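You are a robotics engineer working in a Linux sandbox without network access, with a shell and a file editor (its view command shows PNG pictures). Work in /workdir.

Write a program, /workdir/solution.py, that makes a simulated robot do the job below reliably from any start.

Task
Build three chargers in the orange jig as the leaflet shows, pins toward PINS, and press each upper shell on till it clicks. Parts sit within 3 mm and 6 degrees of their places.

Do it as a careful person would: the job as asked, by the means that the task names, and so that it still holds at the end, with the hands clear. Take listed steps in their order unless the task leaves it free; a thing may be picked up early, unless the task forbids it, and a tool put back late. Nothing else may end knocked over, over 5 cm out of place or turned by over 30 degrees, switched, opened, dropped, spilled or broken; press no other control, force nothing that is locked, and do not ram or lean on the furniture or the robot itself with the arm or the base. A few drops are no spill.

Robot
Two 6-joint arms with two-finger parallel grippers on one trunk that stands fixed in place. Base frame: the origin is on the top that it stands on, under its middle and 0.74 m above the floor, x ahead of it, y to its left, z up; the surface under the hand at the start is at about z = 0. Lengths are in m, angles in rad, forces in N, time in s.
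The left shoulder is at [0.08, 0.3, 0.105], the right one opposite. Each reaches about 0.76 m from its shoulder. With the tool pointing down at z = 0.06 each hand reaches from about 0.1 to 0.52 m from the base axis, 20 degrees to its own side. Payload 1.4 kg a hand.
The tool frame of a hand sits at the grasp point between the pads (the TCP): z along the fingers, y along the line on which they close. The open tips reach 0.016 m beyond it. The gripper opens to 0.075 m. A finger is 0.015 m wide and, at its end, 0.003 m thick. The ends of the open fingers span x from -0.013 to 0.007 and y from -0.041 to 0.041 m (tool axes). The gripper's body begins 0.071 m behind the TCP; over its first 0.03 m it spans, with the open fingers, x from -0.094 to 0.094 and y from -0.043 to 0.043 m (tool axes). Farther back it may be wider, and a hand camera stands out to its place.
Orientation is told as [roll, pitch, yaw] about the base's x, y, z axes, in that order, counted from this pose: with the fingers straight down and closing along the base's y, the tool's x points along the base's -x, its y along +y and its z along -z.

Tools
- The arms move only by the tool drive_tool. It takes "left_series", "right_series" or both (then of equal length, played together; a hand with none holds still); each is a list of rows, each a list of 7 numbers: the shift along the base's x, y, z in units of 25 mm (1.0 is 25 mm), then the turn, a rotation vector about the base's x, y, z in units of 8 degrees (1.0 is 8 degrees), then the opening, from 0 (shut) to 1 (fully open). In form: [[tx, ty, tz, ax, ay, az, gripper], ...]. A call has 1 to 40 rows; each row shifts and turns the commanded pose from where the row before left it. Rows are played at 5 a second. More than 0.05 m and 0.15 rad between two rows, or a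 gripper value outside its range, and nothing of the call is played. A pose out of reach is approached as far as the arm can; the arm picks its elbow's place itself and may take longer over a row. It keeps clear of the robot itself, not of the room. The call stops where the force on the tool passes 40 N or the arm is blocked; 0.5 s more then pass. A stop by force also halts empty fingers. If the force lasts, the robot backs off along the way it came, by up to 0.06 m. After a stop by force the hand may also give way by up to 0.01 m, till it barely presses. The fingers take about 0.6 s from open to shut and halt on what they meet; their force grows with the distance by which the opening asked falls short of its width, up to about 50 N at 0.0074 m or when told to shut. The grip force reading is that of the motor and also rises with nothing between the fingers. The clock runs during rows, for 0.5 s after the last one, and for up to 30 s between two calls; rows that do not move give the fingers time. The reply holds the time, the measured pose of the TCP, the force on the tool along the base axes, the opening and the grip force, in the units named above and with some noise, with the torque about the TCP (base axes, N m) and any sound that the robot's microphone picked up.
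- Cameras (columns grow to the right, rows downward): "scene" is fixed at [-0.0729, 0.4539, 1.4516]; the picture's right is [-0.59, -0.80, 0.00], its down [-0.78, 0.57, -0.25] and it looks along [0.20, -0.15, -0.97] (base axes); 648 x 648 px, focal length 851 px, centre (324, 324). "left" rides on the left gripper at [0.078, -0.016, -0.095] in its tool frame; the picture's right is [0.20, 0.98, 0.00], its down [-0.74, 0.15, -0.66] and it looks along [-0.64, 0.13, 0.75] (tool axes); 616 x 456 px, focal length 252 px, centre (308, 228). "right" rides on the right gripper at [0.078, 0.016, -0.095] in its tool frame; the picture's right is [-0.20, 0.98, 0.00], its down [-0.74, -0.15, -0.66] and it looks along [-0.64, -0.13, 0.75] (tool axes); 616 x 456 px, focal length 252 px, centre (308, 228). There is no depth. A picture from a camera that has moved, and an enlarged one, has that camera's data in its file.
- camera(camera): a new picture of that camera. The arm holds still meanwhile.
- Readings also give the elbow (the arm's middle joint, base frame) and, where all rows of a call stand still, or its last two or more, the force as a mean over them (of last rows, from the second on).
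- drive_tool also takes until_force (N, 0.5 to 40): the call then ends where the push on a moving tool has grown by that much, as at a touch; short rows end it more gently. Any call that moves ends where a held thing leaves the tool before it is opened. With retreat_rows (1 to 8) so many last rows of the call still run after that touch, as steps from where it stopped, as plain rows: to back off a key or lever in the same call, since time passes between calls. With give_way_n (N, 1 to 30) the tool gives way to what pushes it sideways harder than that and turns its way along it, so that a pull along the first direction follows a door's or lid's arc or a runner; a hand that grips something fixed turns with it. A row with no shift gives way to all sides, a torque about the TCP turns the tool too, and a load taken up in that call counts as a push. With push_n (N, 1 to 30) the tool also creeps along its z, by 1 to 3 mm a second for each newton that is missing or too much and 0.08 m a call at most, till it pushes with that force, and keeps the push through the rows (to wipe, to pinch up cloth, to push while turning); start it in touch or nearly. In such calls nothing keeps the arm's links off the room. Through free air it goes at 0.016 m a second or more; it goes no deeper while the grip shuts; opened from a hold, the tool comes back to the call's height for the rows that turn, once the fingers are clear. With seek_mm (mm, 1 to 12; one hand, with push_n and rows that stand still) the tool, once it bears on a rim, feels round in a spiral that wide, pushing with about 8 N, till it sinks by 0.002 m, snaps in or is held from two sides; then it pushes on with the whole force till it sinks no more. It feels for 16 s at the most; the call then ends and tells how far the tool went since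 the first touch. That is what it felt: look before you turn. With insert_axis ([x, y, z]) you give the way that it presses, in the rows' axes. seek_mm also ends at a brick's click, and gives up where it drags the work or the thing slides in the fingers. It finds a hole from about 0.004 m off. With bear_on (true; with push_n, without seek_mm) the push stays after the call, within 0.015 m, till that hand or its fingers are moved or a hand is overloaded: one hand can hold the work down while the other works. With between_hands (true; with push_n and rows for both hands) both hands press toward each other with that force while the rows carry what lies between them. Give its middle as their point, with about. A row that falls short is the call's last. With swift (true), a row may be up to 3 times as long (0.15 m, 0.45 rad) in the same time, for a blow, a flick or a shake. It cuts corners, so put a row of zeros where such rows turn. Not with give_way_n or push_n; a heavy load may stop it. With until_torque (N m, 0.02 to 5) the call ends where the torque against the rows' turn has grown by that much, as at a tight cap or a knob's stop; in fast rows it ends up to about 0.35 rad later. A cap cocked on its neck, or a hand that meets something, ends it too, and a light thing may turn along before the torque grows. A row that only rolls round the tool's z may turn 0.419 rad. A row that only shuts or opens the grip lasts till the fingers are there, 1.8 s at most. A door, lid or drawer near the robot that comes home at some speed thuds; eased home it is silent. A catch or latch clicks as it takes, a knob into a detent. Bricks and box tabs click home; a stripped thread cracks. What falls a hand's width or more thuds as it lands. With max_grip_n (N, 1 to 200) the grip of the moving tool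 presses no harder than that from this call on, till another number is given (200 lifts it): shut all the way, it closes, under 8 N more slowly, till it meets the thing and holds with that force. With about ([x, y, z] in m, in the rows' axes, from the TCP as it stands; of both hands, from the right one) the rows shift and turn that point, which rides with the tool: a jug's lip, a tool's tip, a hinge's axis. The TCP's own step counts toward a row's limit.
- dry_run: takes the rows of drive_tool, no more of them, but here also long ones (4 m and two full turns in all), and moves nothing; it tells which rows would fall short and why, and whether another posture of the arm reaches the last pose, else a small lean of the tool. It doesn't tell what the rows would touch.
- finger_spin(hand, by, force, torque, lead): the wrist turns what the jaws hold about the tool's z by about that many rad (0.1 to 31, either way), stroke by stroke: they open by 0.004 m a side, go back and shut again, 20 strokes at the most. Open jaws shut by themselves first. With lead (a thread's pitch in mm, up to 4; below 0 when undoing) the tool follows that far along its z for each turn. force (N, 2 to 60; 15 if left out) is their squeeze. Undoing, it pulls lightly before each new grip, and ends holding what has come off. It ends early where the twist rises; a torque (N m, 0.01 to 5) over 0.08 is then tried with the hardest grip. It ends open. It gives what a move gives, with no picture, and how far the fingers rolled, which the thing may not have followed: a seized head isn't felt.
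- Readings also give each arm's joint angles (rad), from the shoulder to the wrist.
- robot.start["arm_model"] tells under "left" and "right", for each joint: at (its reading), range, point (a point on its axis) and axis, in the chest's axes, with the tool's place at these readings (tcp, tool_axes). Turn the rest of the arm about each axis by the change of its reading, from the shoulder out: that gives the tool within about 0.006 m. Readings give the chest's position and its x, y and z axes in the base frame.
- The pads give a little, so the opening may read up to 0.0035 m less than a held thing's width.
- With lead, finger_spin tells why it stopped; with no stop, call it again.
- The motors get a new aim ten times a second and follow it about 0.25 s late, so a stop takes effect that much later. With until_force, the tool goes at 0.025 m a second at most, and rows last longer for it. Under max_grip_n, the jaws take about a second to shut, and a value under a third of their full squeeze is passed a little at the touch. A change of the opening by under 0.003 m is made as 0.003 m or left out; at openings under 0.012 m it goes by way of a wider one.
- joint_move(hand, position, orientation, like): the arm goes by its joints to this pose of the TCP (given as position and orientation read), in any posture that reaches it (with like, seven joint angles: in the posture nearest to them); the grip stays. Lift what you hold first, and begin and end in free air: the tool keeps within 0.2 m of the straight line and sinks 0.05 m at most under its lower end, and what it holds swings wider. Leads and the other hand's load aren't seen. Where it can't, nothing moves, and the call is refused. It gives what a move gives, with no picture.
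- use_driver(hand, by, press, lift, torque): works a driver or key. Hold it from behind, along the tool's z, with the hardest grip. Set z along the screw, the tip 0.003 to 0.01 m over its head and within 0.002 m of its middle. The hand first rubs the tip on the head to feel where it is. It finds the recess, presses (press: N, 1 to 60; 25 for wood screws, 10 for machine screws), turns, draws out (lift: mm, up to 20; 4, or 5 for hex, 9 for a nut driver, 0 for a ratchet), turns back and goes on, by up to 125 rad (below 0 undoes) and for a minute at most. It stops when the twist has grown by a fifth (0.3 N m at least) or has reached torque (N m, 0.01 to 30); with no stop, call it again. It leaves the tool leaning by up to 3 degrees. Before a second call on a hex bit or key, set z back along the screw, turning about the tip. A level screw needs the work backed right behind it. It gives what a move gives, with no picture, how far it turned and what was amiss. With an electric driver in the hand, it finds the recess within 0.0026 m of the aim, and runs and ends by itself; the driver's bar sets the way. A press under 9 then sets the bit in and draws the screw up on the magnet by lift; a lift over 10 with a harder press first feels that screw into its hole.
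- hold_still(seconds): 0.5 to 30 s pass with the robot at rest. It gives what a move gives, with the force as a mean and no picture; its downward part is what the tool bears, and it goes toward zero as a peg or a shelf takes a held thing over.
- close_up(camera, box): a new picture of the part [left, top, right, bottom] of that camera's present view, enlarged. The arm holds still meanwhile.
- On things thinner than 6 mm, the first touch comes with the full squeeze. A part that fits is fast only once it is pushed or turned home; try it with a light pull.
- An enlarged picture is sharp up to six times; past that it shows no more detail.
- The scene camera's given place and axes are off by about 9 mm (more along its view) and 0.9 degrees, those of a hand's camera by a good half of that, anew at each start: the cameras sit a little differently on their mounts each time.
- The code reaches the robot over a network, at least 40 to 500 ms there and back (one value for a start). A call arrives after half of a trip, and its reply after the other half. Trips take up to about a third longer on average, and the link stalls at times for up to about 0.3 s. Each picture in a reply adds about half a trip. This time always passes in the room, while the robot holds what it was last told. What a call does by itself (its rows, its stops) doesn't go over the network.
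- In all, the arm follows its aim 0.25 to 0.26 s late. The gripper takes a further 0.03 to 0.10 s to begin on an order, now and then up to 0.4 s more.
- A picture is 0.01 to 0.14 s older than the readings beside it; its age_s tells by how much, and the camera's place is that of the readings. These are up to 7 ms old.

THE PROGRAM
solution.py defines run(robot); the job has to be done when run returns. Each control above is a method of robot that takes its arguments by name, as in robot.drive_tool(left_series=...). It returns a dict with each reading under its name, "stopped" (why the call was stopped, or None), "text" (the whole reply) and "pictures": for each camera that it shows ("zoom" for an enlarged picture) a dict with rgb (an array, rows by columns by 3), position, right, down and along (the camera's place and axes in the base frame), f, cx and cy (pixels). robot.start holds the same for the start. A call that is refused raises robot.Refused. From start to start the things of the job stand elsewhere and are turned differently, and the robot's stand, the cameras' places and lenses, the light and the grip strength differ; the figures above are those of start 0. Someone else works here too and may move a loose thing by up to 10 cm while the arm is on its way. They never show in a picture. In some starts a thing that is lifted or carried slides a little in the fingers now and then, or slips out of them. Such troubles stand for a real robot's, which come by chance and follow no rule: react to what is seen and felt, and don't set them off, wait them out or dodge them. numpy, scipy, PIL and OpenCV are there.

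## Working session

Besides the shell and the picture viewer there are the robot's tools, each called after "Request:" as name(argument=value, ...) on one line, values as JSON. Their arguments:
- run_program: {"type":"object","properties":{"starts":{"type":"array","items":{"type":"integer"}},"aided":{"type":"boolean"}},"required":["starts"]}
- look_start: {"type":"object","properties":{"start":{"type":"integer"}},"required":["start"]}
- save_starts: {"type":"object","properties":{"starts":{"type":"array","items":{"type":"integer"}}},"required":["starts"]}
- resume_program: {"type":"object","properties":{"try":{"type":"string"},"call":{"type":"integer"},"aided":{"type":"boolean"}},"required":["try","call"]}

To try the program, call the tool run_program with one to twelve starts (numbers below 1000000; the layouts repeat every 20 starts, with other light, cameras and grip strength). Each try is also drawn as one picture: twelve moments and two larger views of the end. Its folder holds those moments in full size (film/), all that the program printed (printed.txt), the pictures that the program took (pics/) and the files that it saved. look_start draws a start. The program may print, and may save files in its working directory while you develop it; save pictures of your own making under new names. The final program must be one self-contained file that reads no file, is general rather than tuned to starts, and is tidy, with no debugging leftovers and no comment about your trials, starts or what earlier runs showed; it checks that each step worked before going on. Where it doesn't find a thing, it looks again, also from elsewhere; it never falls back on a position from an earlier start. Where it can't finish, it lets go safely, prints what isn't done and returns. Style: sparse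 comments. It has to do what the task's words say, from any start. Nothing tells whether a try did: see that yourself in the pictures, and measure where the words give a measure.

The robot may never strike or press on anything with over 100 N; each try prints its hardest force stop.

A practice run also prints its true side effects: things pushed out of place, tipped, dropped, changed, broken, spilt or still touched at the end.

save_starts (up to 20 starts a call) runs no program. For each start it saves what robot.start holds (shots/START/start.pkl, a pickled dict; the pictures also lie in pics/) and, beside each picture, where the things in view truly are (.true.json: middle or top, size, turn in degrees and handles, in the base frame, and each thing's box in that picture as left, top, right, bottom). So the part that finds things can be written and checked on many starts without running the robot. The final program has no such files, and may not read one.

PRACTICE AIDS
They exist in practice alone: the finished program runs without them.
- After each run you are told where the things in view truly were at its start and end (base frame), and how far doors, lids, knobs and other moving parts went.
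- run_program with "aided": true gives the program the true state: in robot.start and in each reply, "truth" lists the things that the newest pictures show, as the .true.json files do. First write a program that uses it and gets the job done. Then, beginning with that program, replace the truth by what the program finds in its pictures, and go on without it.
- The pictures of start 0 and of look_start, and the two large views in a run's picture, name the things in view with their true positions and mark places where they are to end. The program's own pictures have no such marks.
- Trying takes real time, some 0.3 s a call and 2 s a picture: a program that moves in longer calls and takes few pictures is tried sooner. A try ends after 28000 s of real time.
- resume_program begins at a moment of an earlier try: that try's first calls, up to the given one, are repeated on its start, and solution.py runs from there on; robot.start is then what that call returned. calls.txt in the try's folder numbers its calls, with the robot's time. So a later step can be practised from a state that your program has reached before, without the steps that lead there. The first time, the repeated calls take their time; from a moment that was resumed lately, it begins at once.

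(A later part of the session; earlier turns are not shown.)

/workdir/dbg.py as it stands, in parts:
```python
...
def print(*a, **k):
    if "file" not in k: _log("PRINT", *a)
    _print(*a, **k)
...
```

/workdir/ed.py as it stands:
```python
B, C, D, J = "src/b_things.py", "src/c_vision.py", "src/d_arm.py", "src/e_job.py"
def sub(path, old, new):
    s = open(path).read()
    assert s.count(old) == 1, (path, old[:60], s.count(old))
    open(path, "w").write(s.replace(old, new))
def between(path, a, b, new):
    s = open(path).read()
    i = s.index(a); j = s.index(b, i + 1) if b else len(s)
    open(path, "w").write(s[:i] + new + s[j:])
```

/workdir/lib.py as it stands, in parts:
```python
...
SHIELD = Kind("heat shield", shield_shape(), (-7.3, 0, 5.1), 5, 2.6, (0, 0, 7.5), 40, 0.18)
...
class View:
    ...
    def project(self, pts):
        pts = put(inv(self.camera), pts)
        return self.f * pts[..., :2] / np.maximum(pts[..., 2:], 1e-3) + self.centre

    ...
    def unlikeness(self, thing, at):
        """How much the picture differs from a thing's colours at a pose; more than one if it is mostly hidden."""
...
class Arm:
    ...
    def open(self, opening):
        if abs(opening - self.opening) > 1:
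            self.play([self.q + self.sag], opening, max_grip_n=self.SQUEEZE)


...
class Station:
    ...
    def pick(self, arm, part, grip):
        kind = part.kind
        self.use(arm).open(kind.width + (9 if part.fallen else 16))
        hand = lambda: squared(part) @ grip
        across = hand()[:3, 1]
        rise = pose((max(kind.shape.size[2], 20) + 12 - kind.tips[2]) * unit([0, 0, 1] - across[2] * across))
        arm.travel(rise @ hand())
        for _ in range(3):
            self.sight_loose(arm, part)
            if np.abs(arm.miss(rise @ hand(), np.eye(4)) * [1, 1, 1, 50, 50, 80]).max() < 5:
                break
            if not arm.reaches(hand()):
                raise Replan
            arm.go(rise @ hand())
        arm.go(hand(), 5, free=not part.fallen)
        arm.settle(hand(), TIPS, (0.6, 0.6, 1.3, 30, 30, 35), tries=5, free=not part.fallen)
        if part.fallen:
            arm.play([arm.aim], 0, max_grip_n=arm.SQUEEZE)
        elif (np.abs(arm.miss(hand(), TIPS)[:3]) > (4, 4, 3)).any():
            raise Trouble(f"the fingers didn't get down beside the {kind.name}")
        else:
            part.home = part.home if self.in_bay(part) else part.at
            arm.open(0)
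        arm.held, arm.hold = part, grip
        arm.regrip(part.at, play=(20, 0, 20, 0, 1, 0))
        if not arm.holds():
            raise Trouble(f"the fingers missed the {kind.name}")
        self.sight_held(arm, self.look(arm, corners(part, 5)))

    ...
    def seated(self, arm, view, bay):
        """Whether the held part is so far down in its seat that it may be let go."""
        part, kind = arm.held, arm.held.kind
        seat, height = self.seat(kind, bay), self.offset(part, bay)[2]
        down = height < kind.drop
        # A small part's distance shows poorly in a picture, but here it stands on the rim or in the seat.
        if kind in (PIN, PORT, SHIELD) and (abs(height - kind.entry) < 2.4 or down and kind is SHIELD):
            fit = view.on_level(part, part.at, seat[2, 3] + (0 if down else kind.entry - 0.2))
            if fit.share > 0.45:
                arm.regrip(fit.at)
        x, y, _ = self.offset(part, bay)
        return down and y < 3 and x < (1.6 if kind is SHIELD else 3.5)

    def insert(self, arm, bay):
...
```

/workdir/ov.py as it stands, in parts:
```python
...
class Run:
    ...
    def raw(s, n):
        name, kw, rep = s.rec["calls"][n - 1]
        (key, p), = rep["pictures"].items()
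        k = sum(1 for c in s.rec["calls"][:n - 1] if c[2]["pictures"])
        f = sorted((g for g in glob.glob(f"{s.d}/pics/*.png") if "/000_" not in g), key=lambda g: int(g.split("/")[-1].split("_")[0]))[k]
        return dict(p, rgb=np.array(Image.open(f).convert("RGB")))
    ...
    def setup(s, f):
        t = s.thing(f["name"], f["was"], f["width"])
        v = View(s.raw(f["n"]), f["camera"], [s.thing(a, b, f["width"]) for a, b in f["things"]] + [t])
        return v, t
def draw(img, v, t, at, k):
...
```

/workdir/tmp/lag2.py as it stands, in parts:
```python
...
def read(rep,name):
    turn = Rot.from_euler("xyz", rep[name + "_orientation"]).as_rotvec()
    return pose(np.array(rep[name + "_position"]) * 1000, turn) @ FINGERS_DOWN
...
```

View /workdir/tmp/ov.png

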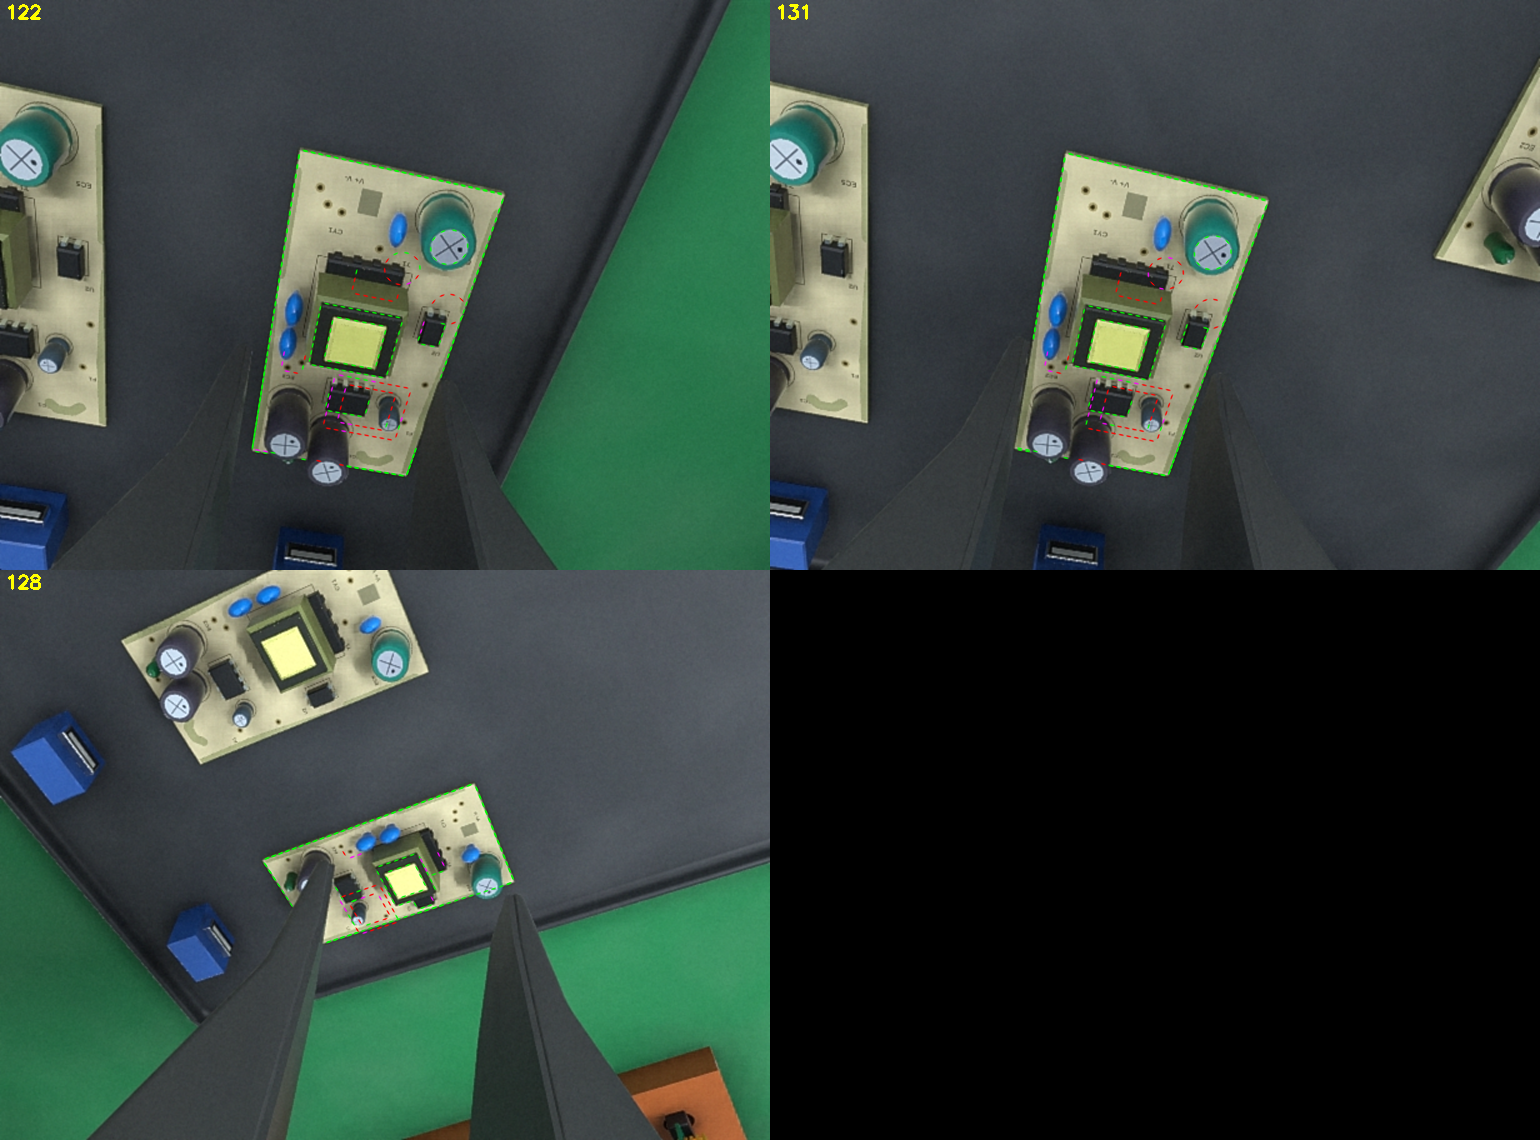

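```bash
cd /workdir && python ov.py 032_start103 548 -r && python - <<'E'
from PIL import Image
a=Image.open('/workdir/tmp/ov.png'); a.resize((a.width*2//3,a.height*2//3)).save('/workdir/tmp/ov.png')
E
f() { sed -E 's/^ +//; s/ +/ /g; s/miss.*F/F/' | cut -c1-110; }; awk '$1>=392 && $1<=420' runs/032_start103/log.txt | grep -E "bay |port block 0|SEATED" | grep -v unlike| f | awk '!s[$0]++' | tail -32
```

```text
393 1098 fit #393 port block 0.22/38 at [424.5 536.21 4.21] d 0.6 -0.1 0.0 0 0 -0
395 1110 fit #395 port block 0.92/36 at [236.43 280.93 32.68] d 0.5 0.1 0.1 -2 -20 2
395 1110 bay 1 port block off -1.2 0.5 18.6 -7 1 -2 grip 3.9 0.1 -0.9 2 -165 -1
400 1120 fit #400 port block 0.79/39 at [236.14 280.15 24.72] d -0.2 0.1 0.1 -1 3 1
400 1120 bay 1 port block off -0.9 -0.3 10.6 -0 -2 6 grip 3.9 0.1 -0.9 2 -165 -1
405 1129 fit #405 port block 0.78/49 at [237.95 278.87 21.05] d -0.6 -0.7 0.5 -1 5 4
405 1129 bay 1 port block off 0.7 -1.4 7.1 -4 -11 11 grip 3.4 0.8 -0.4 2 -171 3
405 1129 fit #405 port block 0.80/48 at [236.9 278.86 21.75] d -1.0 -0.0 0.7 5 11 4
405 1129 SEATED False -0.3 -1.4 7.8 2 0 15
408 1134 fit #408 port block 0.80/51 at [234.36 279.94 26.66] d -2.1 -0.4 1.5 -2 16 2
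408 1134 bay 1 port block off -3.1 -0.2 12.7 2 2 9 grip 1.0 1.3 1.9 6 -198 10
410 1138 fit #410 port block 0.81/54 at [235.7 280.02 25.15] d -1.0 -0.1 0.7 2 10 0
410 1138 bay 1 port block off -0.7 -0.1 10.5 4 1 -6 grip 1.0 1.3 1.9 6 -198 10
414 1146 fit #414 port block 0.70/55 at [236.33 279.12 24.4 ] d -1.8 -0.5 1.3 -3 13 -0
414 1146 best #414 port block 0.68/62 at [234.29 279.04 25.73] d -3.9 -0.5 2.7 8 35 3
414 1146 best #414 port block 0.82/39 at [237.73 280.82 21.58] d -0.4 1.2 -1.5 6 533 -5
414 1146 bay 1 port block off -1.2 -0.7 10.5 -5 13 8 grip -0.5 1.2 3.2 3 -211 10
414 1146 SEATED False -1.2 -0.7 10.5 -5 13 8
416 1150 fit #416 port block 0.75/53 at [238.03 279.85 23.43] d 1.6 0.1 -1.2 7 -6 -2
416 1150 bay 1 port block off -1.3 -0.5 10.7 -5 11 -5 grip -0.5 1.2 3.2 3 -211 10
420 1158 fit #420 port block 0.70/57 at [235.78 279.08 24.97] d -1.1 -0.6 0.7 -0 9 -0
420 1158 best #420 port block 0.68/62 at [234.87 279.11 25.57] d -2.0 -0.6 1.3 6 18 2
420 1158 best #420 port block 0.78/50 at [240.66 279.97 21.81] d 3.8 0.3 -2.5 5 -30 -3
420 1158 bay 1 port block off -2.1 -0.6 11.0 -12 -0 -3 grip -1.4 1.2 3.9 2 -221 10
420 1158 SEATED False -2.1 -0.6 11.0 -12 -0 -3
```

View /workdir/tmp/ov.png

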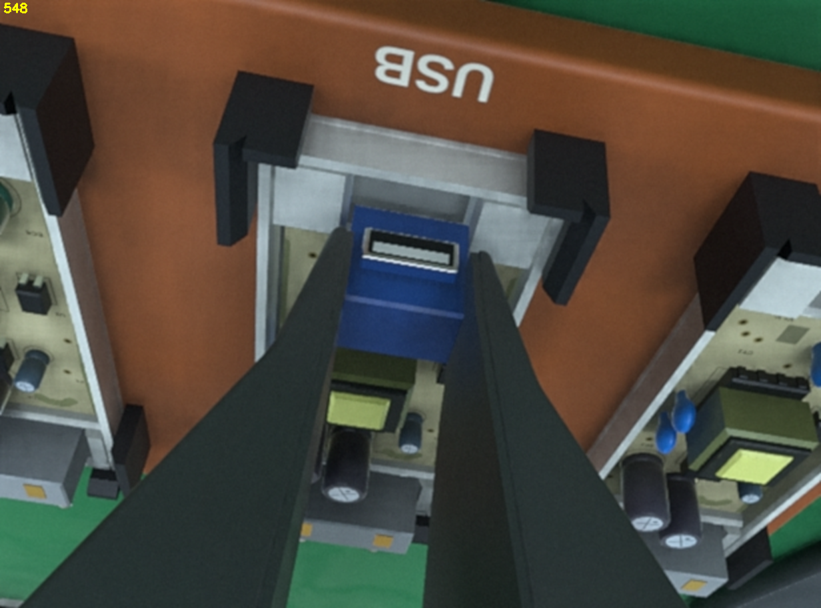

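```bash
cd /workdir && PYTHONPATH=. python - <<'E'
from ed import *
sub(J, "(abs(height - kind.entry) < 2.4 or down and kind is SHIELD)", "(-2.4 < height - kind.entry < 4.5 or down and kind is SHIELD)")
sub(J, "(0.6, 0.6, 1.3, 30, 30, 35), tries=5,", "(0.6, 0.6, 1.3, 30, 30, 35), tries=8,")
E
cat > tmp/ghost.py <<'E'
import sys,re,glob
sys.path.insert(0,'.')
from ov import *
outs=[]
for f in sorted(sum([glob.glob(f'runs/{n}_start*/log.txt') for n in sys.argv[1:]],[])):
    txt=open(f).read(); d=f[:-8]; r=None
    for m in re.finditer(r"(?:PICK \w+|STOPOVER) ([a-z ]+)\[([^\]]+)\][^A-Z]*?(?:F \[[^A-Z]*?)*PRINT (the [a-z ]+ isn't where|no way)", txt):
        name=m.group(1); p=np.array(m.group(2).split(),float); r=r or Run(d)
        n0=int(re.findall(r'\n *(\d+) ',txt[:m.start()])[-1])
        fs=[g for g in r.rec['fits'] if g['name']==name and g['how']=='best' and g['n']<=n0 and np.linalg.norm(g['at'][:2,3]-p[:2])<4]
        if not fs: continue
        g=fs[-1]; v,t=r.setup(g); uv=v.project(g['at'][:3,3]+[0,0,8]).astype(int)
        img=r.raw(g['n'])['rgb'].copy(); draw(img,v,t,g['at'],1)
        img=np.pad(img,((110,110),(110,110),(0,0)))[max(uv[1],0):uv[1]+220,max(uv[0],0):uv[0]+220]
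        img=np.ascontiguousarray(img); cv2.putText(img,f"{d[6:8]}/{d[14:]} {name[:4]}",(3,14),0,0.5,(255,255,0),1); outs.append(img)
        print(d,name,p,g['n'],round(g['share'],2),g['count'],round(v.unlikeness(t,g['at']),2))
outs=outs[:24]; outs+=[np.zeros((220,220,3),np.uint8)]*(-len(outs)%6)
Image.fromarray(np.vstack([np.hstack(outs[i:i+6]) for i in range(0,len(outs),6)])).save('tmp/ov.png')
E
timeout 500 python tmp/ghost.py 029 032 033
```

```text
runs/029_start102 board [322.1  637.73   4.  ] 128 0.99 107 0.21
runs/029_start84 heat shield [ 427.3  -366.13    4.  ] 421 1.0 35 0.18
runs/029_start85 port block [441.56 243.16   4.  ] 30 1.0 47 0.26
runs/029_start86 heat shield [230.65  -5.23   4.  ] 218 0.74 31 0.17
runs/029_start88 port block [392.93 322.67   4.  ] 28 1.0 64 0.24
runs/029_start90 port block [395.34 304.68   4.  ] 36 1.0 45 0.15
runs/029_start91 lower shell [212.48 553.97   4.  ] 25 0.9 305 0.17
runs/032_start100 heat shield [438.92 -61.07   4.  ] 416 1.0 43 0.11
runs/032_start101 heat shield [240.19  38.37   4.  ] 236 0.85 26 0.14
runs/032_start103 upper shell [ 208.44 -114.42    4.  ] 224 1.0 132 0.11
runs/032_start107 heat shield [344.19 281.31   4.  ] 39 1.0 20 0.14
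runs/033_start63 board [358.33 453.57   4.  ] 27 0.99 151 0.22
runs/033_start68 port block [388.37 415.03   4.  ] 356 1.0 47 0.11
runs/033_start68 port block [415.41 347.71   4.  ] 36 1.0 67 0.25
runs/033_start80 heat shield [538.56  44.32   0.  ] 424 0.84 26 0.17
runs/033_start86 pin block [607.98 494.94   4.  ] 132 0.85 23 0.15
runs/033_start86 heat shield [224.72 -14.39   4.  ] 258 0.97 31 0.18
runs/033_start98 port block [482.69 267.01   4.  ] 32 1.0 24 0.27
```

View /workdir/tmp/ov.png

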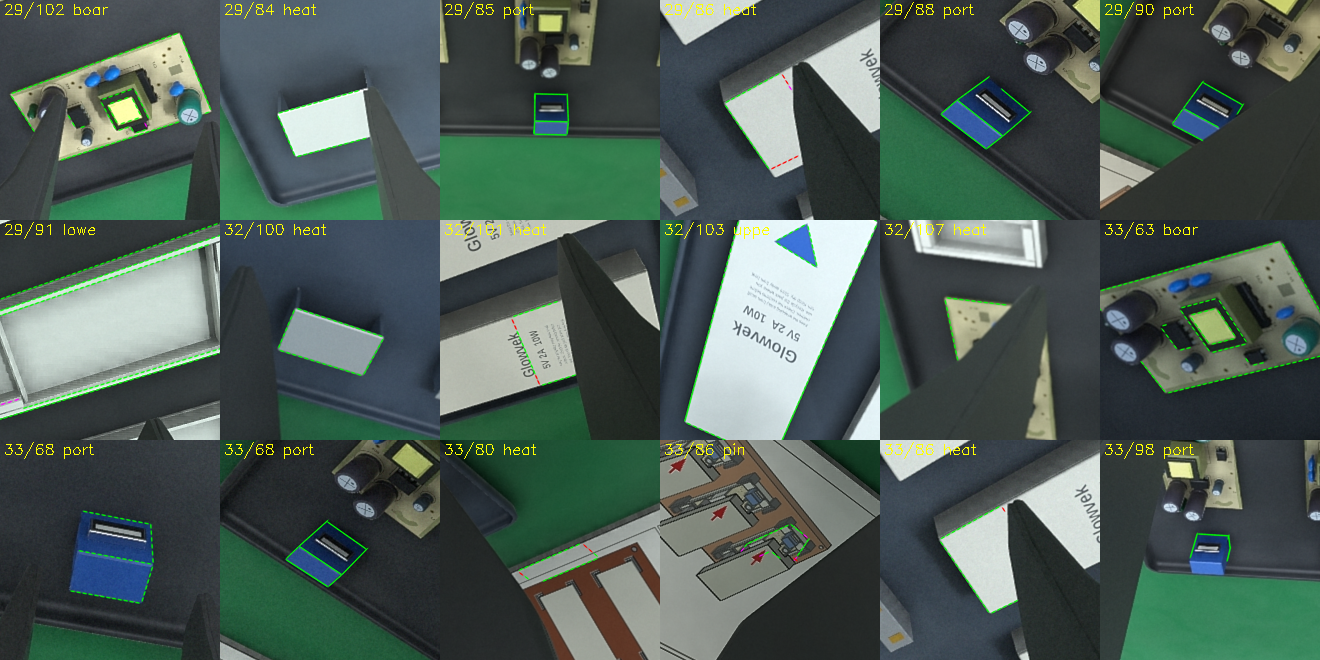

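```bash
cd /workdir && wc -l src/*.py && cat build.sh && sed -n 1,420p src/e_job.py
```

```text
  138 src/a_geometry.py
  141 src/b_things.py
  304 src/c_vision.py
  288 src/d_arm.py
  563 src/e_job.py
 1434 total
#!/bin/bash
cd /workdir; cat src/[a-e]_*.py > lib.py
if [ "$1" = final ]; then cp lib.py solution.py; else cat lib.py dbg.py $1 > solution.py; fi
python -m pyflakes lib.py 2>/dev/null; python -c "import lib"; wc -l lib.py
# ---------------------------------------------------------------- the job

ALL_ROUND = np.arange(12) * np.pi / 6
TIPS = flat(0, 0, FINGERTIP)


def hold(kind, turn, lean):
    """The tool's pose in the frame of a part that it grips."""
    tips = flat(*kind.tips, turn) @ pose((0, 0, 5 * abs(np.sin(lean))), (0, -lean, 0))
    return tips @ TIPS @ FINGERS_DOWN


def squared(part):
    """A part's pose with some of its roll taken out, as the closing fingers will turn it."""
    tips = pose(part.kind.tips)
    return part.at @ tips @ pose(turn=(np.clip(-0.3 * part.at[2, 1], -0.2, 0.2), 0, 0)) @ inv(tips)


def level(T, height):
    return flat(T[0, 3], T[1, 3], height, yaw_of(T))


def jig_guesses(view):
    """Where a jig-sized patch of orange shows, likeliest first."""
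    x, y = np.meshgrid(np.arange(0, 640, 4.0), np.arange(-700, 700, 4.0), indexing="ij")
    rgb, seen = view.colours(np.dstack([x, y, np.full_like(x, JIG_TOP)]))
    orange = (rgb[..., 0] > 1.4 * rgb[..., 1]) & (rgb[..., 0] > 1.6 * rgb[..., 2]) & (rgb[..., 0] > 40)
    votes = (seen * (1.0 * orange - greenish(rgb))).astype(np.float32)
    u, v = np.meshgrid(span(144, 4), span(144, 4), indexing="ij")
    yaws = span(np.pi / 2, 0.035)
    plates = [(abs(u * np.cos(a) + v * np.sin(a)) < 76) & (abs(v * np.cos(a) - u * np.sin(a)) < 118) for a in yaws]
    sums = np.array([cv2.filter2D(votes, -1, plate.astype(np.float32)) for plate in plates])
    sums[:, (x < 150) | (x > 480)] = 0
    for _ in range(2):
        k, i, j = np.unravel_index(sums.argmax(), sums.shape)
        if sums[k, i, j] > 600:
            yield flat(x[i, j], y[i, j], JIG_TOP, yaws[k])
        sums[:, np.hypot(x - x[i, j], y - y[i, j]) < 250] = 0


class Station:
    def __init__(self, robot):
        self.robot = robot
        self.arms = [Arm(robot, "left"), Arm(robot, "right")]
        self.active = None
        self.jig = None
        self.places = []
        self.loose = []
        self.bays = [{} for _ in BAYS]
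        self.hooded, self.closed = set(), set()

    def parts(self):
        return self.loose + [part for bay in self.bays for part in bay.values()]

    def lacking(self, kind):
        return sum(part.kind is kind for part in self.parts()) < len(BAYS)

    def in_bay(self, part):
        return covers(self.jig, part.at) and not part.fallen

    def seat(self, kind, bay):
        shell = self.bays[bay].get(LOWER)
        return (shell.at if shell else self.jig.at @ flat(0, BAYS[bay], 0)) @ pose(kind.seat)

    # -- looking

    def lookout(self, arm, x, y, back=60):
        """A pose from which the hand's camera overlooks a place."""
        bearing = arm.bearing(flat(x, y, 0))
        radius = np.clip(np.hypot(x - arm.base[0], y - arm.base[1]) - back, 185, 360)
        return flat(*arm.base, bearing) @ flat(radius, 0, 135) @ FINGERS_DOWN

    def nearest(self, at):
        return min(self.arms, key=lambda arm: apart(pose(arm.base), at))

    def park(self, arm):
        arm.travel(self.lookout(arm, arm.base[0] + 100, 1.4 * arm.base[1]))

    def use(self, arm):
        if self.active not in (None, arm):
            self.park(self.active)
        self.active = arm
        return arm

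    def look(self, arm, focus=None):
        view = arm.picture(focus)
        view.things += [self.jig] * (self.jig is not None) + self.parts()
        self.refresh(arm, view)
        return view

    def refresh(self, arm, view):
        view.things[0].at, view.camera = arm.tool(), arm.tool() @ arm.mount
        if arm.held:
            arm.held.at = arm.tool() @ arm.grip

    def overlook(self, x, y):
        arm = self.use(self.nearest(flat(x, y, 0)))
        arm.travel(self.lookout(arm, x, y))
        return self.look(arm)

    def calibrate(self, arm):
        for x, y in ((400, 0), (100, 0.4), (300, -0.4), (300, 0.5)):
            arm.travel(self.lookout(arm, arm.base[0] + x, (1 + y) * arm.base[1]))
            if arm.calibrate():
                return self.park(arm)
        raise Trouble("the fingers don't show against the background")

    def first_sight(self, arm, jig, turns):
        """Fits the jig from a hand whose readings are not corrected yet."""
        for back, aside in ((20, 0), (60, 40), (20, -40)):
            self.use(arm).travel(self.lookout(arm, *put(jig.at, (0, aside, 0))[:2], back))
            view = self.look(arm)
            fit, turn = max(((view.sweep(jig, turn), turn) for turn in turns), key=lambda pair: pair[0].evidence)
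            if fit.share > 0.75 and fit.count >= 40:
                jig.at = jig.at @ flat(0, 0, 0, turn)
                arm.learn(jig.at, fit)
                return True
        return False

    def find_jig(self):
        views = itertools.chain([View(self.robot.camera(camera="scene")["pictures"]["scene"])],
                                (self.overlook(300, y) for y in (150, -150, 350, -350, 0)))
        for view in views:
            for at in jig_guesses(view):
                jig, near = Thing(jig_shape(), at), self.nearest(at)
                if self.first_sight(near, jig, (0, np.pi)):
                    self.jig = jig
                    self.first_sight(self.arms[near is self.arms[0]], jig, (0,))
                    self.places = [put(jig.at, (x, y, 0))[:2] for y in (300, -300, 200, -200, 420, -420, 0)
                                   for x in (-50, 90)]
                    return
        raise Trouble("the jig wasn't found")

    def floor_under(self, view, part):
        x, y = part.shape.size[:2] / 2 + 8
        around = [(u * x, v * y, 0) for u, v, _ in box(span(1, 0.25), span(1, 0.25), [0]) if max(abs(u), abs(v)) == 1]
        rgb, seen = view.colours(put(level(part.at, 0), around))
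        return 0 if (greenish(rgb) & seen).sum() > 0.6 * seen.sum() else TRAY_FLOOR

    def facing(self, view, part, fit, slack, heading):
        """Of a fit and its reverse, the one nearer to a heading, unless the other looks clearly more like the part."""
        fits = [fit, view.fit(part, fit.at @ flat(0, 0, 0, np.pi), slack)]
        fits.sort(key=lambda f: -np.cos(yaw_of(f.at) - heading))
        return fits[int(view.unlikeness(part, fits[0].at) > 1.15 * view.unlikeness(part, fits[1].at))]

    def spot(self, view):
        """Notes the loose parts that a view shows, after a closer look at each."""
        guesses = []
        for kind in filter(self.lacking, STEPS):
            for at in view.patches(kind):
                if apart(at, self.jig.at) < 560 and not any(covers(other, at) for other in self.parts() + [self.jig]):
                    part = Thing(kind.shape, at, kind)
                    fit = view.search(part, at, ASTRAY, 10, ALL_ROUND)
                    part.at = fit.at
                    if fit.share > 0.65 and view.unlikeness(part, fit.at) < 1.5 * kind.unlike:
                        guesses.append((fit.evidence, part))
        tried = []
        for _, part in sorted(guesses, key=lambda guess: -guess[0]):
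            rivals = self.parts() + [other for other in tried if other.kind is part.kind]
            if self.lacking(part.kind) and not any(covers(other, part.at) for other in rivals):
                tried.append(part)
                view = self.look(self.active, corners(part, 10))
                fit = view.search(part, part.at, ASTRAY, 8, ALL_ROUND)
                fit = self.facing(view, part, fit, ASTRAY, yaw_of(self.jig.at))
                if view.shows(part, fit):
                    part.at = fit.at
                    part.at = part.home = level(fit.at, self.floor_under(view, part))
                    self.loose.append(part)

    def hunt(self, part):
        """Looks round a lost part's last pose for it, as it may lie or lean on something, and notes it if it shows."""
        x, y = part.at[:2, 3]
        arm = self.use(self.nearest(part.at))
        arm.open(75)
        for back, aside in ((10, 0), (-10, 45), (40, -45)):
            arm.travel(self.lookout(arm, x, y + aside, back))
            view = self.look(arm, corners(Thing(part.shape, level(part.at, 10)), 70))
            if covers(self.jig, part.at):
                self.sight_jig(arm, view)
            for pixel in view.strays(part, 80):
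                fit = view.leaning(part, pixel, (20, 30, 40) if covers(self.jig, pose(view.onto(pixel, 20))) else (10, 20))
                if view.shows(part, fit) and lowest(part, fit.at) > -6:
                    part.at, part.fallen, part.lost = fit.at, True, False
                    return self.loose.append(part)

    def stock(self, kind):
        """The loose parts of a kind; looks about, first for one that was lost, while some are unknown."""
        for part in [part for part in self.loose if part.kind is kind and part.lost]:
            self.loose.remove(part)
            self.places.sort(key=lambda place: np.linalg.norm(place - part.at[:2, 3]))
            self.spot(self.overlook(*part.at[:2, 3]))
            if self.lacking(kind):
                self.hunt(part)
        for _ in self.places:
            if not self.lacking(kind):
                break
            self.places = self.places[1:] + self.places[:1]
            self.spot(self.overlook(*self.places[-1]))
        return [part for part in self.loose if part.kind is kind]

    def sight_jig(self, arm, view):
        """Corrects an arm's readings by the jig, and tells whether that showed."""
        better = lambda fit, other: other if other.share > fit.share + 0.07 and other.found > 0.8 * fit.found else fit
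        fit = view.fit(self.jig, self.jig.at, (4, 4, 4, 0.015, 0.015, 0.015), (10, 5, 2))
        if fit.share < 0.7:
            fit = better(fit, view.search(self.jig, self.jig.at, (5, 5, 5, 0.02, 0.02, 0.02), 12))
        if fit.share < 0.6:
            fit = better(fit, view.sweep(self.jig))
        if fit.share >= 0.5:
            arm.learn(self.jig.at, fit)
            self.refresh(arm, view)
        return fit.share >= 0.5

    def sight_held(self, arm, view):
        """Checks how the part sits in the fingers, and follows it if it has slid."""
        part = arm.held
        if not arm.holds():
            raise Trouble(f"the {part.kind.name} slipped out")
        fit = view.fit(part, part.at, FIRM, (4, 2))
        for spread, tilt in ((3, 0.1), (9, 0.5)):
            if fit.share < 0.72:
                other = view.slid(part, spread, tilt)
                way = np.linalg.norm(twist(inv(fit.at) @ other.at) * [1, 1, 1, 35, 35, 35])
                if other.share > fit.share + min(0.1 + 0.025 * way, 0.25) and other.found > 1.1 * fit.found:
                    fit = other
        if fit.share > 0.45 and view.gap(part, part.at, fit.at) > 0.5:
            arm.regrip(fit.at)

    def sight_bay(self, arm, bay, part):
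        """Looks at a bay and at the part that the hand holds or has let go there."""
        centre = self.jig.at @ flat(0, BAYS[bay], 0)
        view = self.look(arm, np.vstack([put(centre, box((-62, 62), (-30, 30), (0, 16))), corners(part)]))
        if not self.sight_jig(arm, view):
            raise Trouble("the jig doesn't show where it was")
        if arm.held:
            self.sight_held(arm, view)
            if np.linalg.norm(twist(arm.grip @ arm.hold)[3:]) > 0.25:
                raise Trouble(f"the {part.kind.name} has tilted in the fingers")
        shell = self.bays[bay].get(LOWER)
        if shell and part.kind is not UPPER:
            shell.at = view.fit(shell, centre, (0.3, 0.3, 0.05, 0.001, 0.001, 0.003), (3, 2)).at
        return view

    def sight_loose(self, arm, part):
        if self.in_bay(part) and self.sight_jig(arm, self.look(arm, corners(part, 50))):
            return
        for spread in (14, 32):
            view = self.look(arm, corners(part, spread))
            fit = view.search(part, part.at, FALLEN if part.fallen else RESTING, spread)
            fit = view.polish(part, fit) if part.fallen else self.facing(view, part, fit, RESTING, yaw_of(part.at))
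            if fit.share >= 0.6 and view.unlikeness(part, fit.at) < 1.4 * part.kind.unlike:
                break
        else:
            raise Trouble(f"the {part.kind.name} isn't where it was")
        if part.fallen:
            part.at = fit.at
        elif np.cos(yaw_of(fit.at) - yaw_of(part.at)) < 0:
            part.at = level(fit.at, part.at[2, 3])
            raise Replan
        else:
            arm.learn(level(fit.at, part.at[2, 3]), fit, slice(2, 3))
            part.at = level(arm.tool() @ arm.mount @ inv(view.camera) @ fit.at, part.at[2, 3])

    # -- planning

    def admits(self, arm, hand):
        """Whether an arm reaches a pose, and the gripper's body stays above the parts there."""
        body = put(hand, box((-94, 94), (-43, 43), [-71]))
        return all(p[2] > (55 if covers(self.jig, pose(p)) else 20) for p in body) and arm.reaches(hand)

    def ways(self, kind, at, leans):
        """The arms and holds with which a part at a pose can be reached, the squarest first."""
        pitch = np.arcsin(at[2, 0])
        for lean, turn in itertools.product(leans, (0, np.pi)):
            grip = hold(kind, turn, lean - np.cos(turn) * (pitch - np.clip(pitch, -0.25, 0.25)))
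            for arm in sorted(self.arms, key=lambda a: apart(pose(a.base), at)):
                if apart(pose(arm.base), at) < 540 + 250 * lean and self.admits(arm, at @ grip):
                    yield arm, grip, lean

    def direct(self, kind, at, goal):
        return next((way for way in self.ways(kind, at, (0, 0.17, -0.17)) if way[0].reaches(goal @ way[1])), None)

    def next_move(self, kind, parts, bays):
        for part in parts:
            if part.fallen or self.in_bay(part):
                bay = min(bays, key=lambda k: apart(part.at, self.seat(kind, k)))
                return part, bay, None if part.fallen else self.direct(kind, part.at, self.seat(kind, bay))
        plans = [[self.direct(kind, part.at, self.seat(kind, bay)) for bay in bays] for part in parts]
        cost = np.array([[(1000 * abs(plan[2]) if plan else 2000) + (apart(part.at, self.seat(kind, bay)) / 100) ** 2
                          for plan, bay in zip(row, bays)] for row, part in zip(plans, parts)])
        i, j = min(zip(*linear_sum_assignment(cost)), key=lambda pair: cost[pair])
        return parts[i], bays[j], plans[i][j]

    def bare_spots(self, kind):
        """Places on the bare table with room for a part."""
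        length, breadth = kind.shape.size[:2] / 2 + (12, 18)
        room = box(np.linspace(-length, max(length, 37), 14), np.linspace(-breadth, breadth, 9), [0])
        for x, y in ((170, 0), (170, 130), (170, -130), (430, 0), (430, 150), (430, -150)):
            view = self.overlook(x, y)
            spots = [flat(x + u, y + v, 0, yaw) for u, v, yaw in box(span(40, 20), span(80, 20), span(1.6, 0.4))]
            for spot in sorted(spots, key=lambda s: abs(yaw_of(s)) + apart(s, flat(x, y, 0)) / 100):
                rgb, seen = view.colours(put(spot, room))
                if np.hypot(*spot[:2, 3]) > 155 and (greenish(rgb) & seen).all():
                    yield spot

    def stopover(self, part, goal):
        """An arm, a hold and a level place from which the part can then be taken to its goal."""
        ways = list(self.ways(part.kind, squared(part), (0, 0.17, -0.17, 0.3, -0.3, 0.42)))
        for spot in itertools.chain([part.home] * part.fallen, self.bare_spots(part.kind) if ways else ()):
            if self.direct(part.kind, spot, goal):
                for arm, grip, _ in ways:
                    if self.admits(arm, spot @ grip):
                        return arm, grip, spot
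        raise Trouble(f"no way was found to bring the {part.kind.name} within reach")

    # -- handling

    def pick(self, arm, part, grip):
        kind = part.kind
        self.use(arm).open(kind.width + (9 if part.fallen else 16))
        hand = lambda: squared(part) @ grip
        across = hand()[:3, 1]
        rise = pose((max(kind.shape.size[2], 20) + 12 - kind.tips[2]) * unit([0, 0, 1] - across[2] * across))
        arm.travel(rise @ hand())
        for _ in range(3):
            self.sight_loose(arm, part)
            if np.abs(arm.miss(rise @ hand(), np.eye(4)) * [1, 1, 1, 50, 50, 80]).max() < 5:
                break
            if not arm.reaches(hand()):
                raise Replan
            arm.go(rise @ hand())
        arm.go(hand(), 5, free=not part.fallen)
        arm.settle(hand(), TIPS, (0.6, 0.6, 1.3, 30, 30, 35), tries=8, free=not part.fallen)
        if part.fallen:
            arm.play([arm.aim], 0, max_grip_n=arm.SQUEEZE)
        elif (np.abs(arm.miss(hand(), TIPS)[:3]) > (4, 4, 3)).any():
            raise Trouble(f"the fingers didn't get down beside the {kind.name}")
        else:
            part.home = part.home if self.in_bay(part) else part.at
            arm.open(0)
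        arm.held, arm.hold = part, grip
        arm.regrip(part.at, play=(20, 0, 20, 0, 1, 0))
        if not arm.holds():
            raise Trouble(f"the fingers missed the {kind.name}")
        self.sight_held(arm, self.look(arm, corners(part, 5)))

    def release(self, arm):
        kind, arm.held = arm.held.kind, None
        arm.open(kind.width + 7)
        arm.go(raised(arm.tool(), 24), 5, free=False)

    def set_down(self, arm, spot):
        part, hand = arm.held, spot @ arm.hold
        over = lambda height: raised(hand, height + spot[2, 3] - lowest(part, hand @ arm.grip))
        arm.travel(over(24))
        self.sight_held(arm, self.look(arm, corners(part, 5)))
        arm.go(over(-3), 3, free=False)
        part.at, part.fallen = level(arm.tool() @ arm.grip, spot[2, 3]), False
        self.release(arm)

    def hand_for(self, arm, bay, offset):
        """The tool's pose that puts the held part at an offset from its seat."""
        return self.seat(arm.held.kind, bay) @ offset @ inv(arm.grip)

    def steer(self, arm, bay, offset, free=True):
        """Brings the held part to an offset from its seat, correcting and looking in turn."""
        kind = arm.held.kind
        if abs(arm.miss(self.hand_for(arm, bay, offset), arm.grip)[2]) > 4:
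            arm.go(self.hand_for(arm, bay, offset), 4, free)
        for _ in range(4):
            arm.settle(self.hand_for(arm, bay, offset), arm.grip, kind.weights, free=free)
            if arm.miss(self.hand_for(arm, bay, offset), arm.grip)[2] < -4:
                raise Trouble(f"something is in the {kind.name}'s way")
            self.sight_bay(arm, bay, arm.held)
            if np.linalg.norm(arm.miss(self.hand_for(arm, bay, offset), arm.grip) * kind.weights) < 1.3:
                break

    def hood(self, arm, bay):
        """Gets the upper shell over the blocks: one corner goes down wide of them, is drawn in, and the rest follows."""
        side = np.sign(put(inv(self.seat(UPPER, bay)), arm.base)[1])
        tilt, wide = np.array([-0.095 * side, -0.055, 0]), (-2.2, 2.2 * side)
        weights = UPPER.weights * [1, 1, 2, 1, 2.2, 1]
        hand = lambda xy, height, share=1: self.hand_for(arm, bay, pose((*xy, height), share * tilt))
        for snug in np.array([(0.5, 1.7), (0.5, 1.7), (0, 1.2), (1, 1.2), (0, 1.9), (1, 1.9)]) * [1, -side]:
            if bay in self.hooded:
                self.peek(arm, bay, side)
            self.hooded.add(bay)
            self.steer(arm, bay, pose((*wide, 17.3), tilt))
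            arm.nudge(hand(wide, 12.1), arm.grip, weights)
            arm.settle(hand(snug, 12.1), arm.grip, weights, tries=3, free=False)
            for height, share in ((11, 0.6), (9.5, 0.2), (7.8, 0), (7.3, 0)):
                arm.nudge(hand(snug, height, share), arm.grip, weights, free=False)
            self.sight_bay(arm, bay, arm.held)
            if self.over_blocks(arm.held, bay):
                return
        raise Trouble("the upper shell won't go over the blocks")

    def over_blocks(self, upper, bay):
        return (self.offset(upper, bay) < (4, 4, 10.3)).all() and (upper.at - self.seat(UPPER, bay))[2, 3] < 9.3

    def peek(self, arm, bay, side):
        """Holds the upper shell aside to see whether its last go has dragged the heat shield."""
        over, aside = (self.hand_for(arm, bay, flat(0, y, 30)) for y in (0, 68 * side))
        arm.go(raised(arm.tool(), (over - arm.tool())[2, 3]), 4, free=False)
        arm.go(aside, 10)
        if self.shifted(self.sight_bay(arm, bay, arm.held), bay, self.bays[bay][SHIELD]):
            self.loose.append(self.bays[bay].pop(SHIELD))
            self.hooded.remove(bay)
            raise Trouble("the heat shield has shifted")
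        arm.go(over, 10)
        self.sight_bay(arm, bay, arm.held)

    def shifted(self, view, bay, shield):
        """Whether the heat shield, which has no guides along the board, stands off its place; notes where it is."""
        seat = self.seat(SHIELD, bay)
        fits = [view.on_level(shield, seat @ flat(x, 0, 0), seat[2, 3]) for x in span(6, 1.5)]
        fit = max(fits, key=lambda f: f.evidence)
        if fit.share > 0.5 and abs((inv(seat) @ fit.at)[0, 3]) > 1.8:
            shield.at = level(fit.at, seat[2, 3])
            return True
```

```bash
cd /workdir && sed -n 420,570p src/e_job.py
```

```text
            return True
        return False

    def offset(self, part, bay):
        """How far a part's corners are from where they belong, along each axis of its seat."""
        return np.abs(put(inv(self.seat(part.kind, bay)) @ part.at - np.eye(4), part.shape.pts)).max(0)

    def seated(self, arm, view, bay):
        """Whether the held part is so far down in its seat that it may be let go."""
        part, kind = arm.held, arm.held.kind
        seat, height = self.seat(kind, bay), self.offset(part, bay)[2]
        down = height < kind.drop
        # A small part's distance shows poorly in a picture, but here it stands on the rim or in the seat.
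        if kind in (PIN, PORT, SHIELD) and (-2.4 < height - kind.entry < 4.5 or down and kind is SHIELD):
            fit = view.on_level(part, part.at, seat[2, 3] + (0 if down else kind.entry - 0.2))
            if fit.share > 0.45:
                arm.regrip(fit.at)
        x, y, _ = self.offset(part, bay)
        return down and y < 3 and x < (1.6 if kind is SHIELD else 3.5)

    def insert(self, arm, bay):
        part, kind = arm.held, arm.held.kind
        arm.clicked = False
        high = flat(0, 0, kind.entry + (21 if kind is UPPER else 14))
        for move in (arm.travel, arm.go):
            move(self.hand_for(arm, bay, high))
            self.sight_bay(arm, bay, part)
            if np.linalg.norm(arm.miss(self.hand_for(arm, bay, high), arm.grip)[:3]) < 5:
                break
        for x, y in [(-0.5, 0)] * 2 + [(-1.3, 0), (-0.5, 0), (-1.8, 0), (0.2, 0), (-0.8, 0.7), (-0.8, -0.7)]:
            if kind is UPPER and not self.over_blocks(part, bay):
                self.hood(arm, bay)
            self.steer(arm, bay, flat(x, y, kind.entry + 3), free=kind is not UPPER)
            arm.creep(self.hand_for(arm, bay, flat(x, y, -2.5)), arm.grip, kind.weights)
            if self.seated(arm, self.sight_bay(arm, bay, part), bay):
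                break
        else:
            raise Trouble(f"the {kind.name} won't go into its seat")
        self.release(arm)
        self.confirm(arm, bay, part)
        self.loose.remove(part)
        part.at, self.bays[bay][kind] = self.seat(kind, bay), part

    def confirm(self, arm, bay, part):
        """Looks whether a part that was let go in its seat has settled there."""
        view, seat = self.sight_bay(arm, bay, part), self.seat(part.kind, bay)
        if part.kind is SHIELD and self.shifted(view, bay, part):
            raise Replan
        part.at = seat
        fit = view.on_level(part, seat, seat[2, 3])
        if fit.share < 0.6:
            other = view.search(part, part.at, ASTRAY, 12)
            fit = other if other.share > 0.75 else fit
        part.at = fit.at
        off = (self.offset(part, bay) > (3, 3, part.kind.drop + 0.8)).any()
        if off and fit.share > 0.6 and view.gap(part, seat, fit.at) > 2:
            raise Trouble(f"the {part.kind.name} isn't seated")

    def close(self, arm, bay, grip):
        for x in (0, -25, 25, 0):
            over = self.seat(UPPER, bay) @ flat(x, 0, UPPER.shape.size[2] + 7 - UPPER.tips[2]) @ grip
            arm.go(raised(over, 8), 4)
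            arm.open(0)
            arm.settle(over, TIPS, (0.5, 0.5, 0.3, 20, 20, 5), tries=4)
            arm.press(32)
            if arm.clicked:
                arm.open(UPPER.width)
                self.confirm(arm, bay, self.bays[bay][UPPER])
                return self.closed.add(bay)

    def recover(self, arm):
        """Puts back a part that is still in the fingers, and tells whether that worked."""
        arm.sag = arm.sag_aloft
        for _ in range(3):
            try:
                if arm.holds():
                    self.set_down(arm, arm.held.home)
                    return True
            except Trouble as trouble:
                print(trouble)
        arm.held = None
        arm.open(min(75, max(arm.width + 8, arm.opening)))
        return False

    def bring(self, part, bay, plan):
        """Puts a part into its bay or, with no plan for that, onto a place from which there is one."""
        if plan is None:
            arm, grip, spot = self.stopover(part, self.seat(part.kind, bay))
            self.pick(arm, part, grip)
            return self.set_down(arm, spot)
        arm, grip, _ = plan
        self.pick(arm, part, grip)
        self.insert(arm, bay)
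        if part.kind is UPPER:
            self.close(arm, bay, grip)

    def attempt(self, kind):
        """Tries to get one more part of a kind into the jig; tells whether there was one to try with."""
        part = None
        try:
            parts = self.stock(kind)
            if not parts:
                return False
            part, bay, plan = self.next_move(kind, parts, [k for k, bay in enumerate(self.bays) if kind not in bay])
            self.bring(part, bay, plan)
        except Replan:
            pass
        except Trouble as trouble:
            print(f"{trouble}; trying again")
            if not self.recover(self.active) and part in self.loose:
                part.lost = True
        return True

    def build(self):
        for arm in self.arms:
            self.calibrate(arm)
        self.find_jig()
        tries = Counter()
        while any(len(bay) < len(STEPS) for bay in self.bays):
            kind = next(kind for kind in STEPS if any(kind not in bay for bay in self.bays))
            tries[kind] += 1
            if tries[kind] > 16 or not self.attempt(kind):
                raise Trouble(f"not every {kind.name} is in its place")

    def finish(self):
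        for arm in self.arms:
            try:
                self.recover(arm)
                self.park(arm)
            except Trouble as trouble:
                print(trouble)
        for k, bay in enumerate(self.bays):
            missing = [kind.name for kind in STEPS if kind not in bay] + ["click"] * (k not in self.closed)
            print(f"charger {k + 1}:", "not done, it lacks its " + ", ".join(missing) if missing else "done")


def run(robot):
    station = Station(robot)
    try:
        station.build()
    except Trouble as trouble:
        print(trouble)
    finally:
        station.finish()
```

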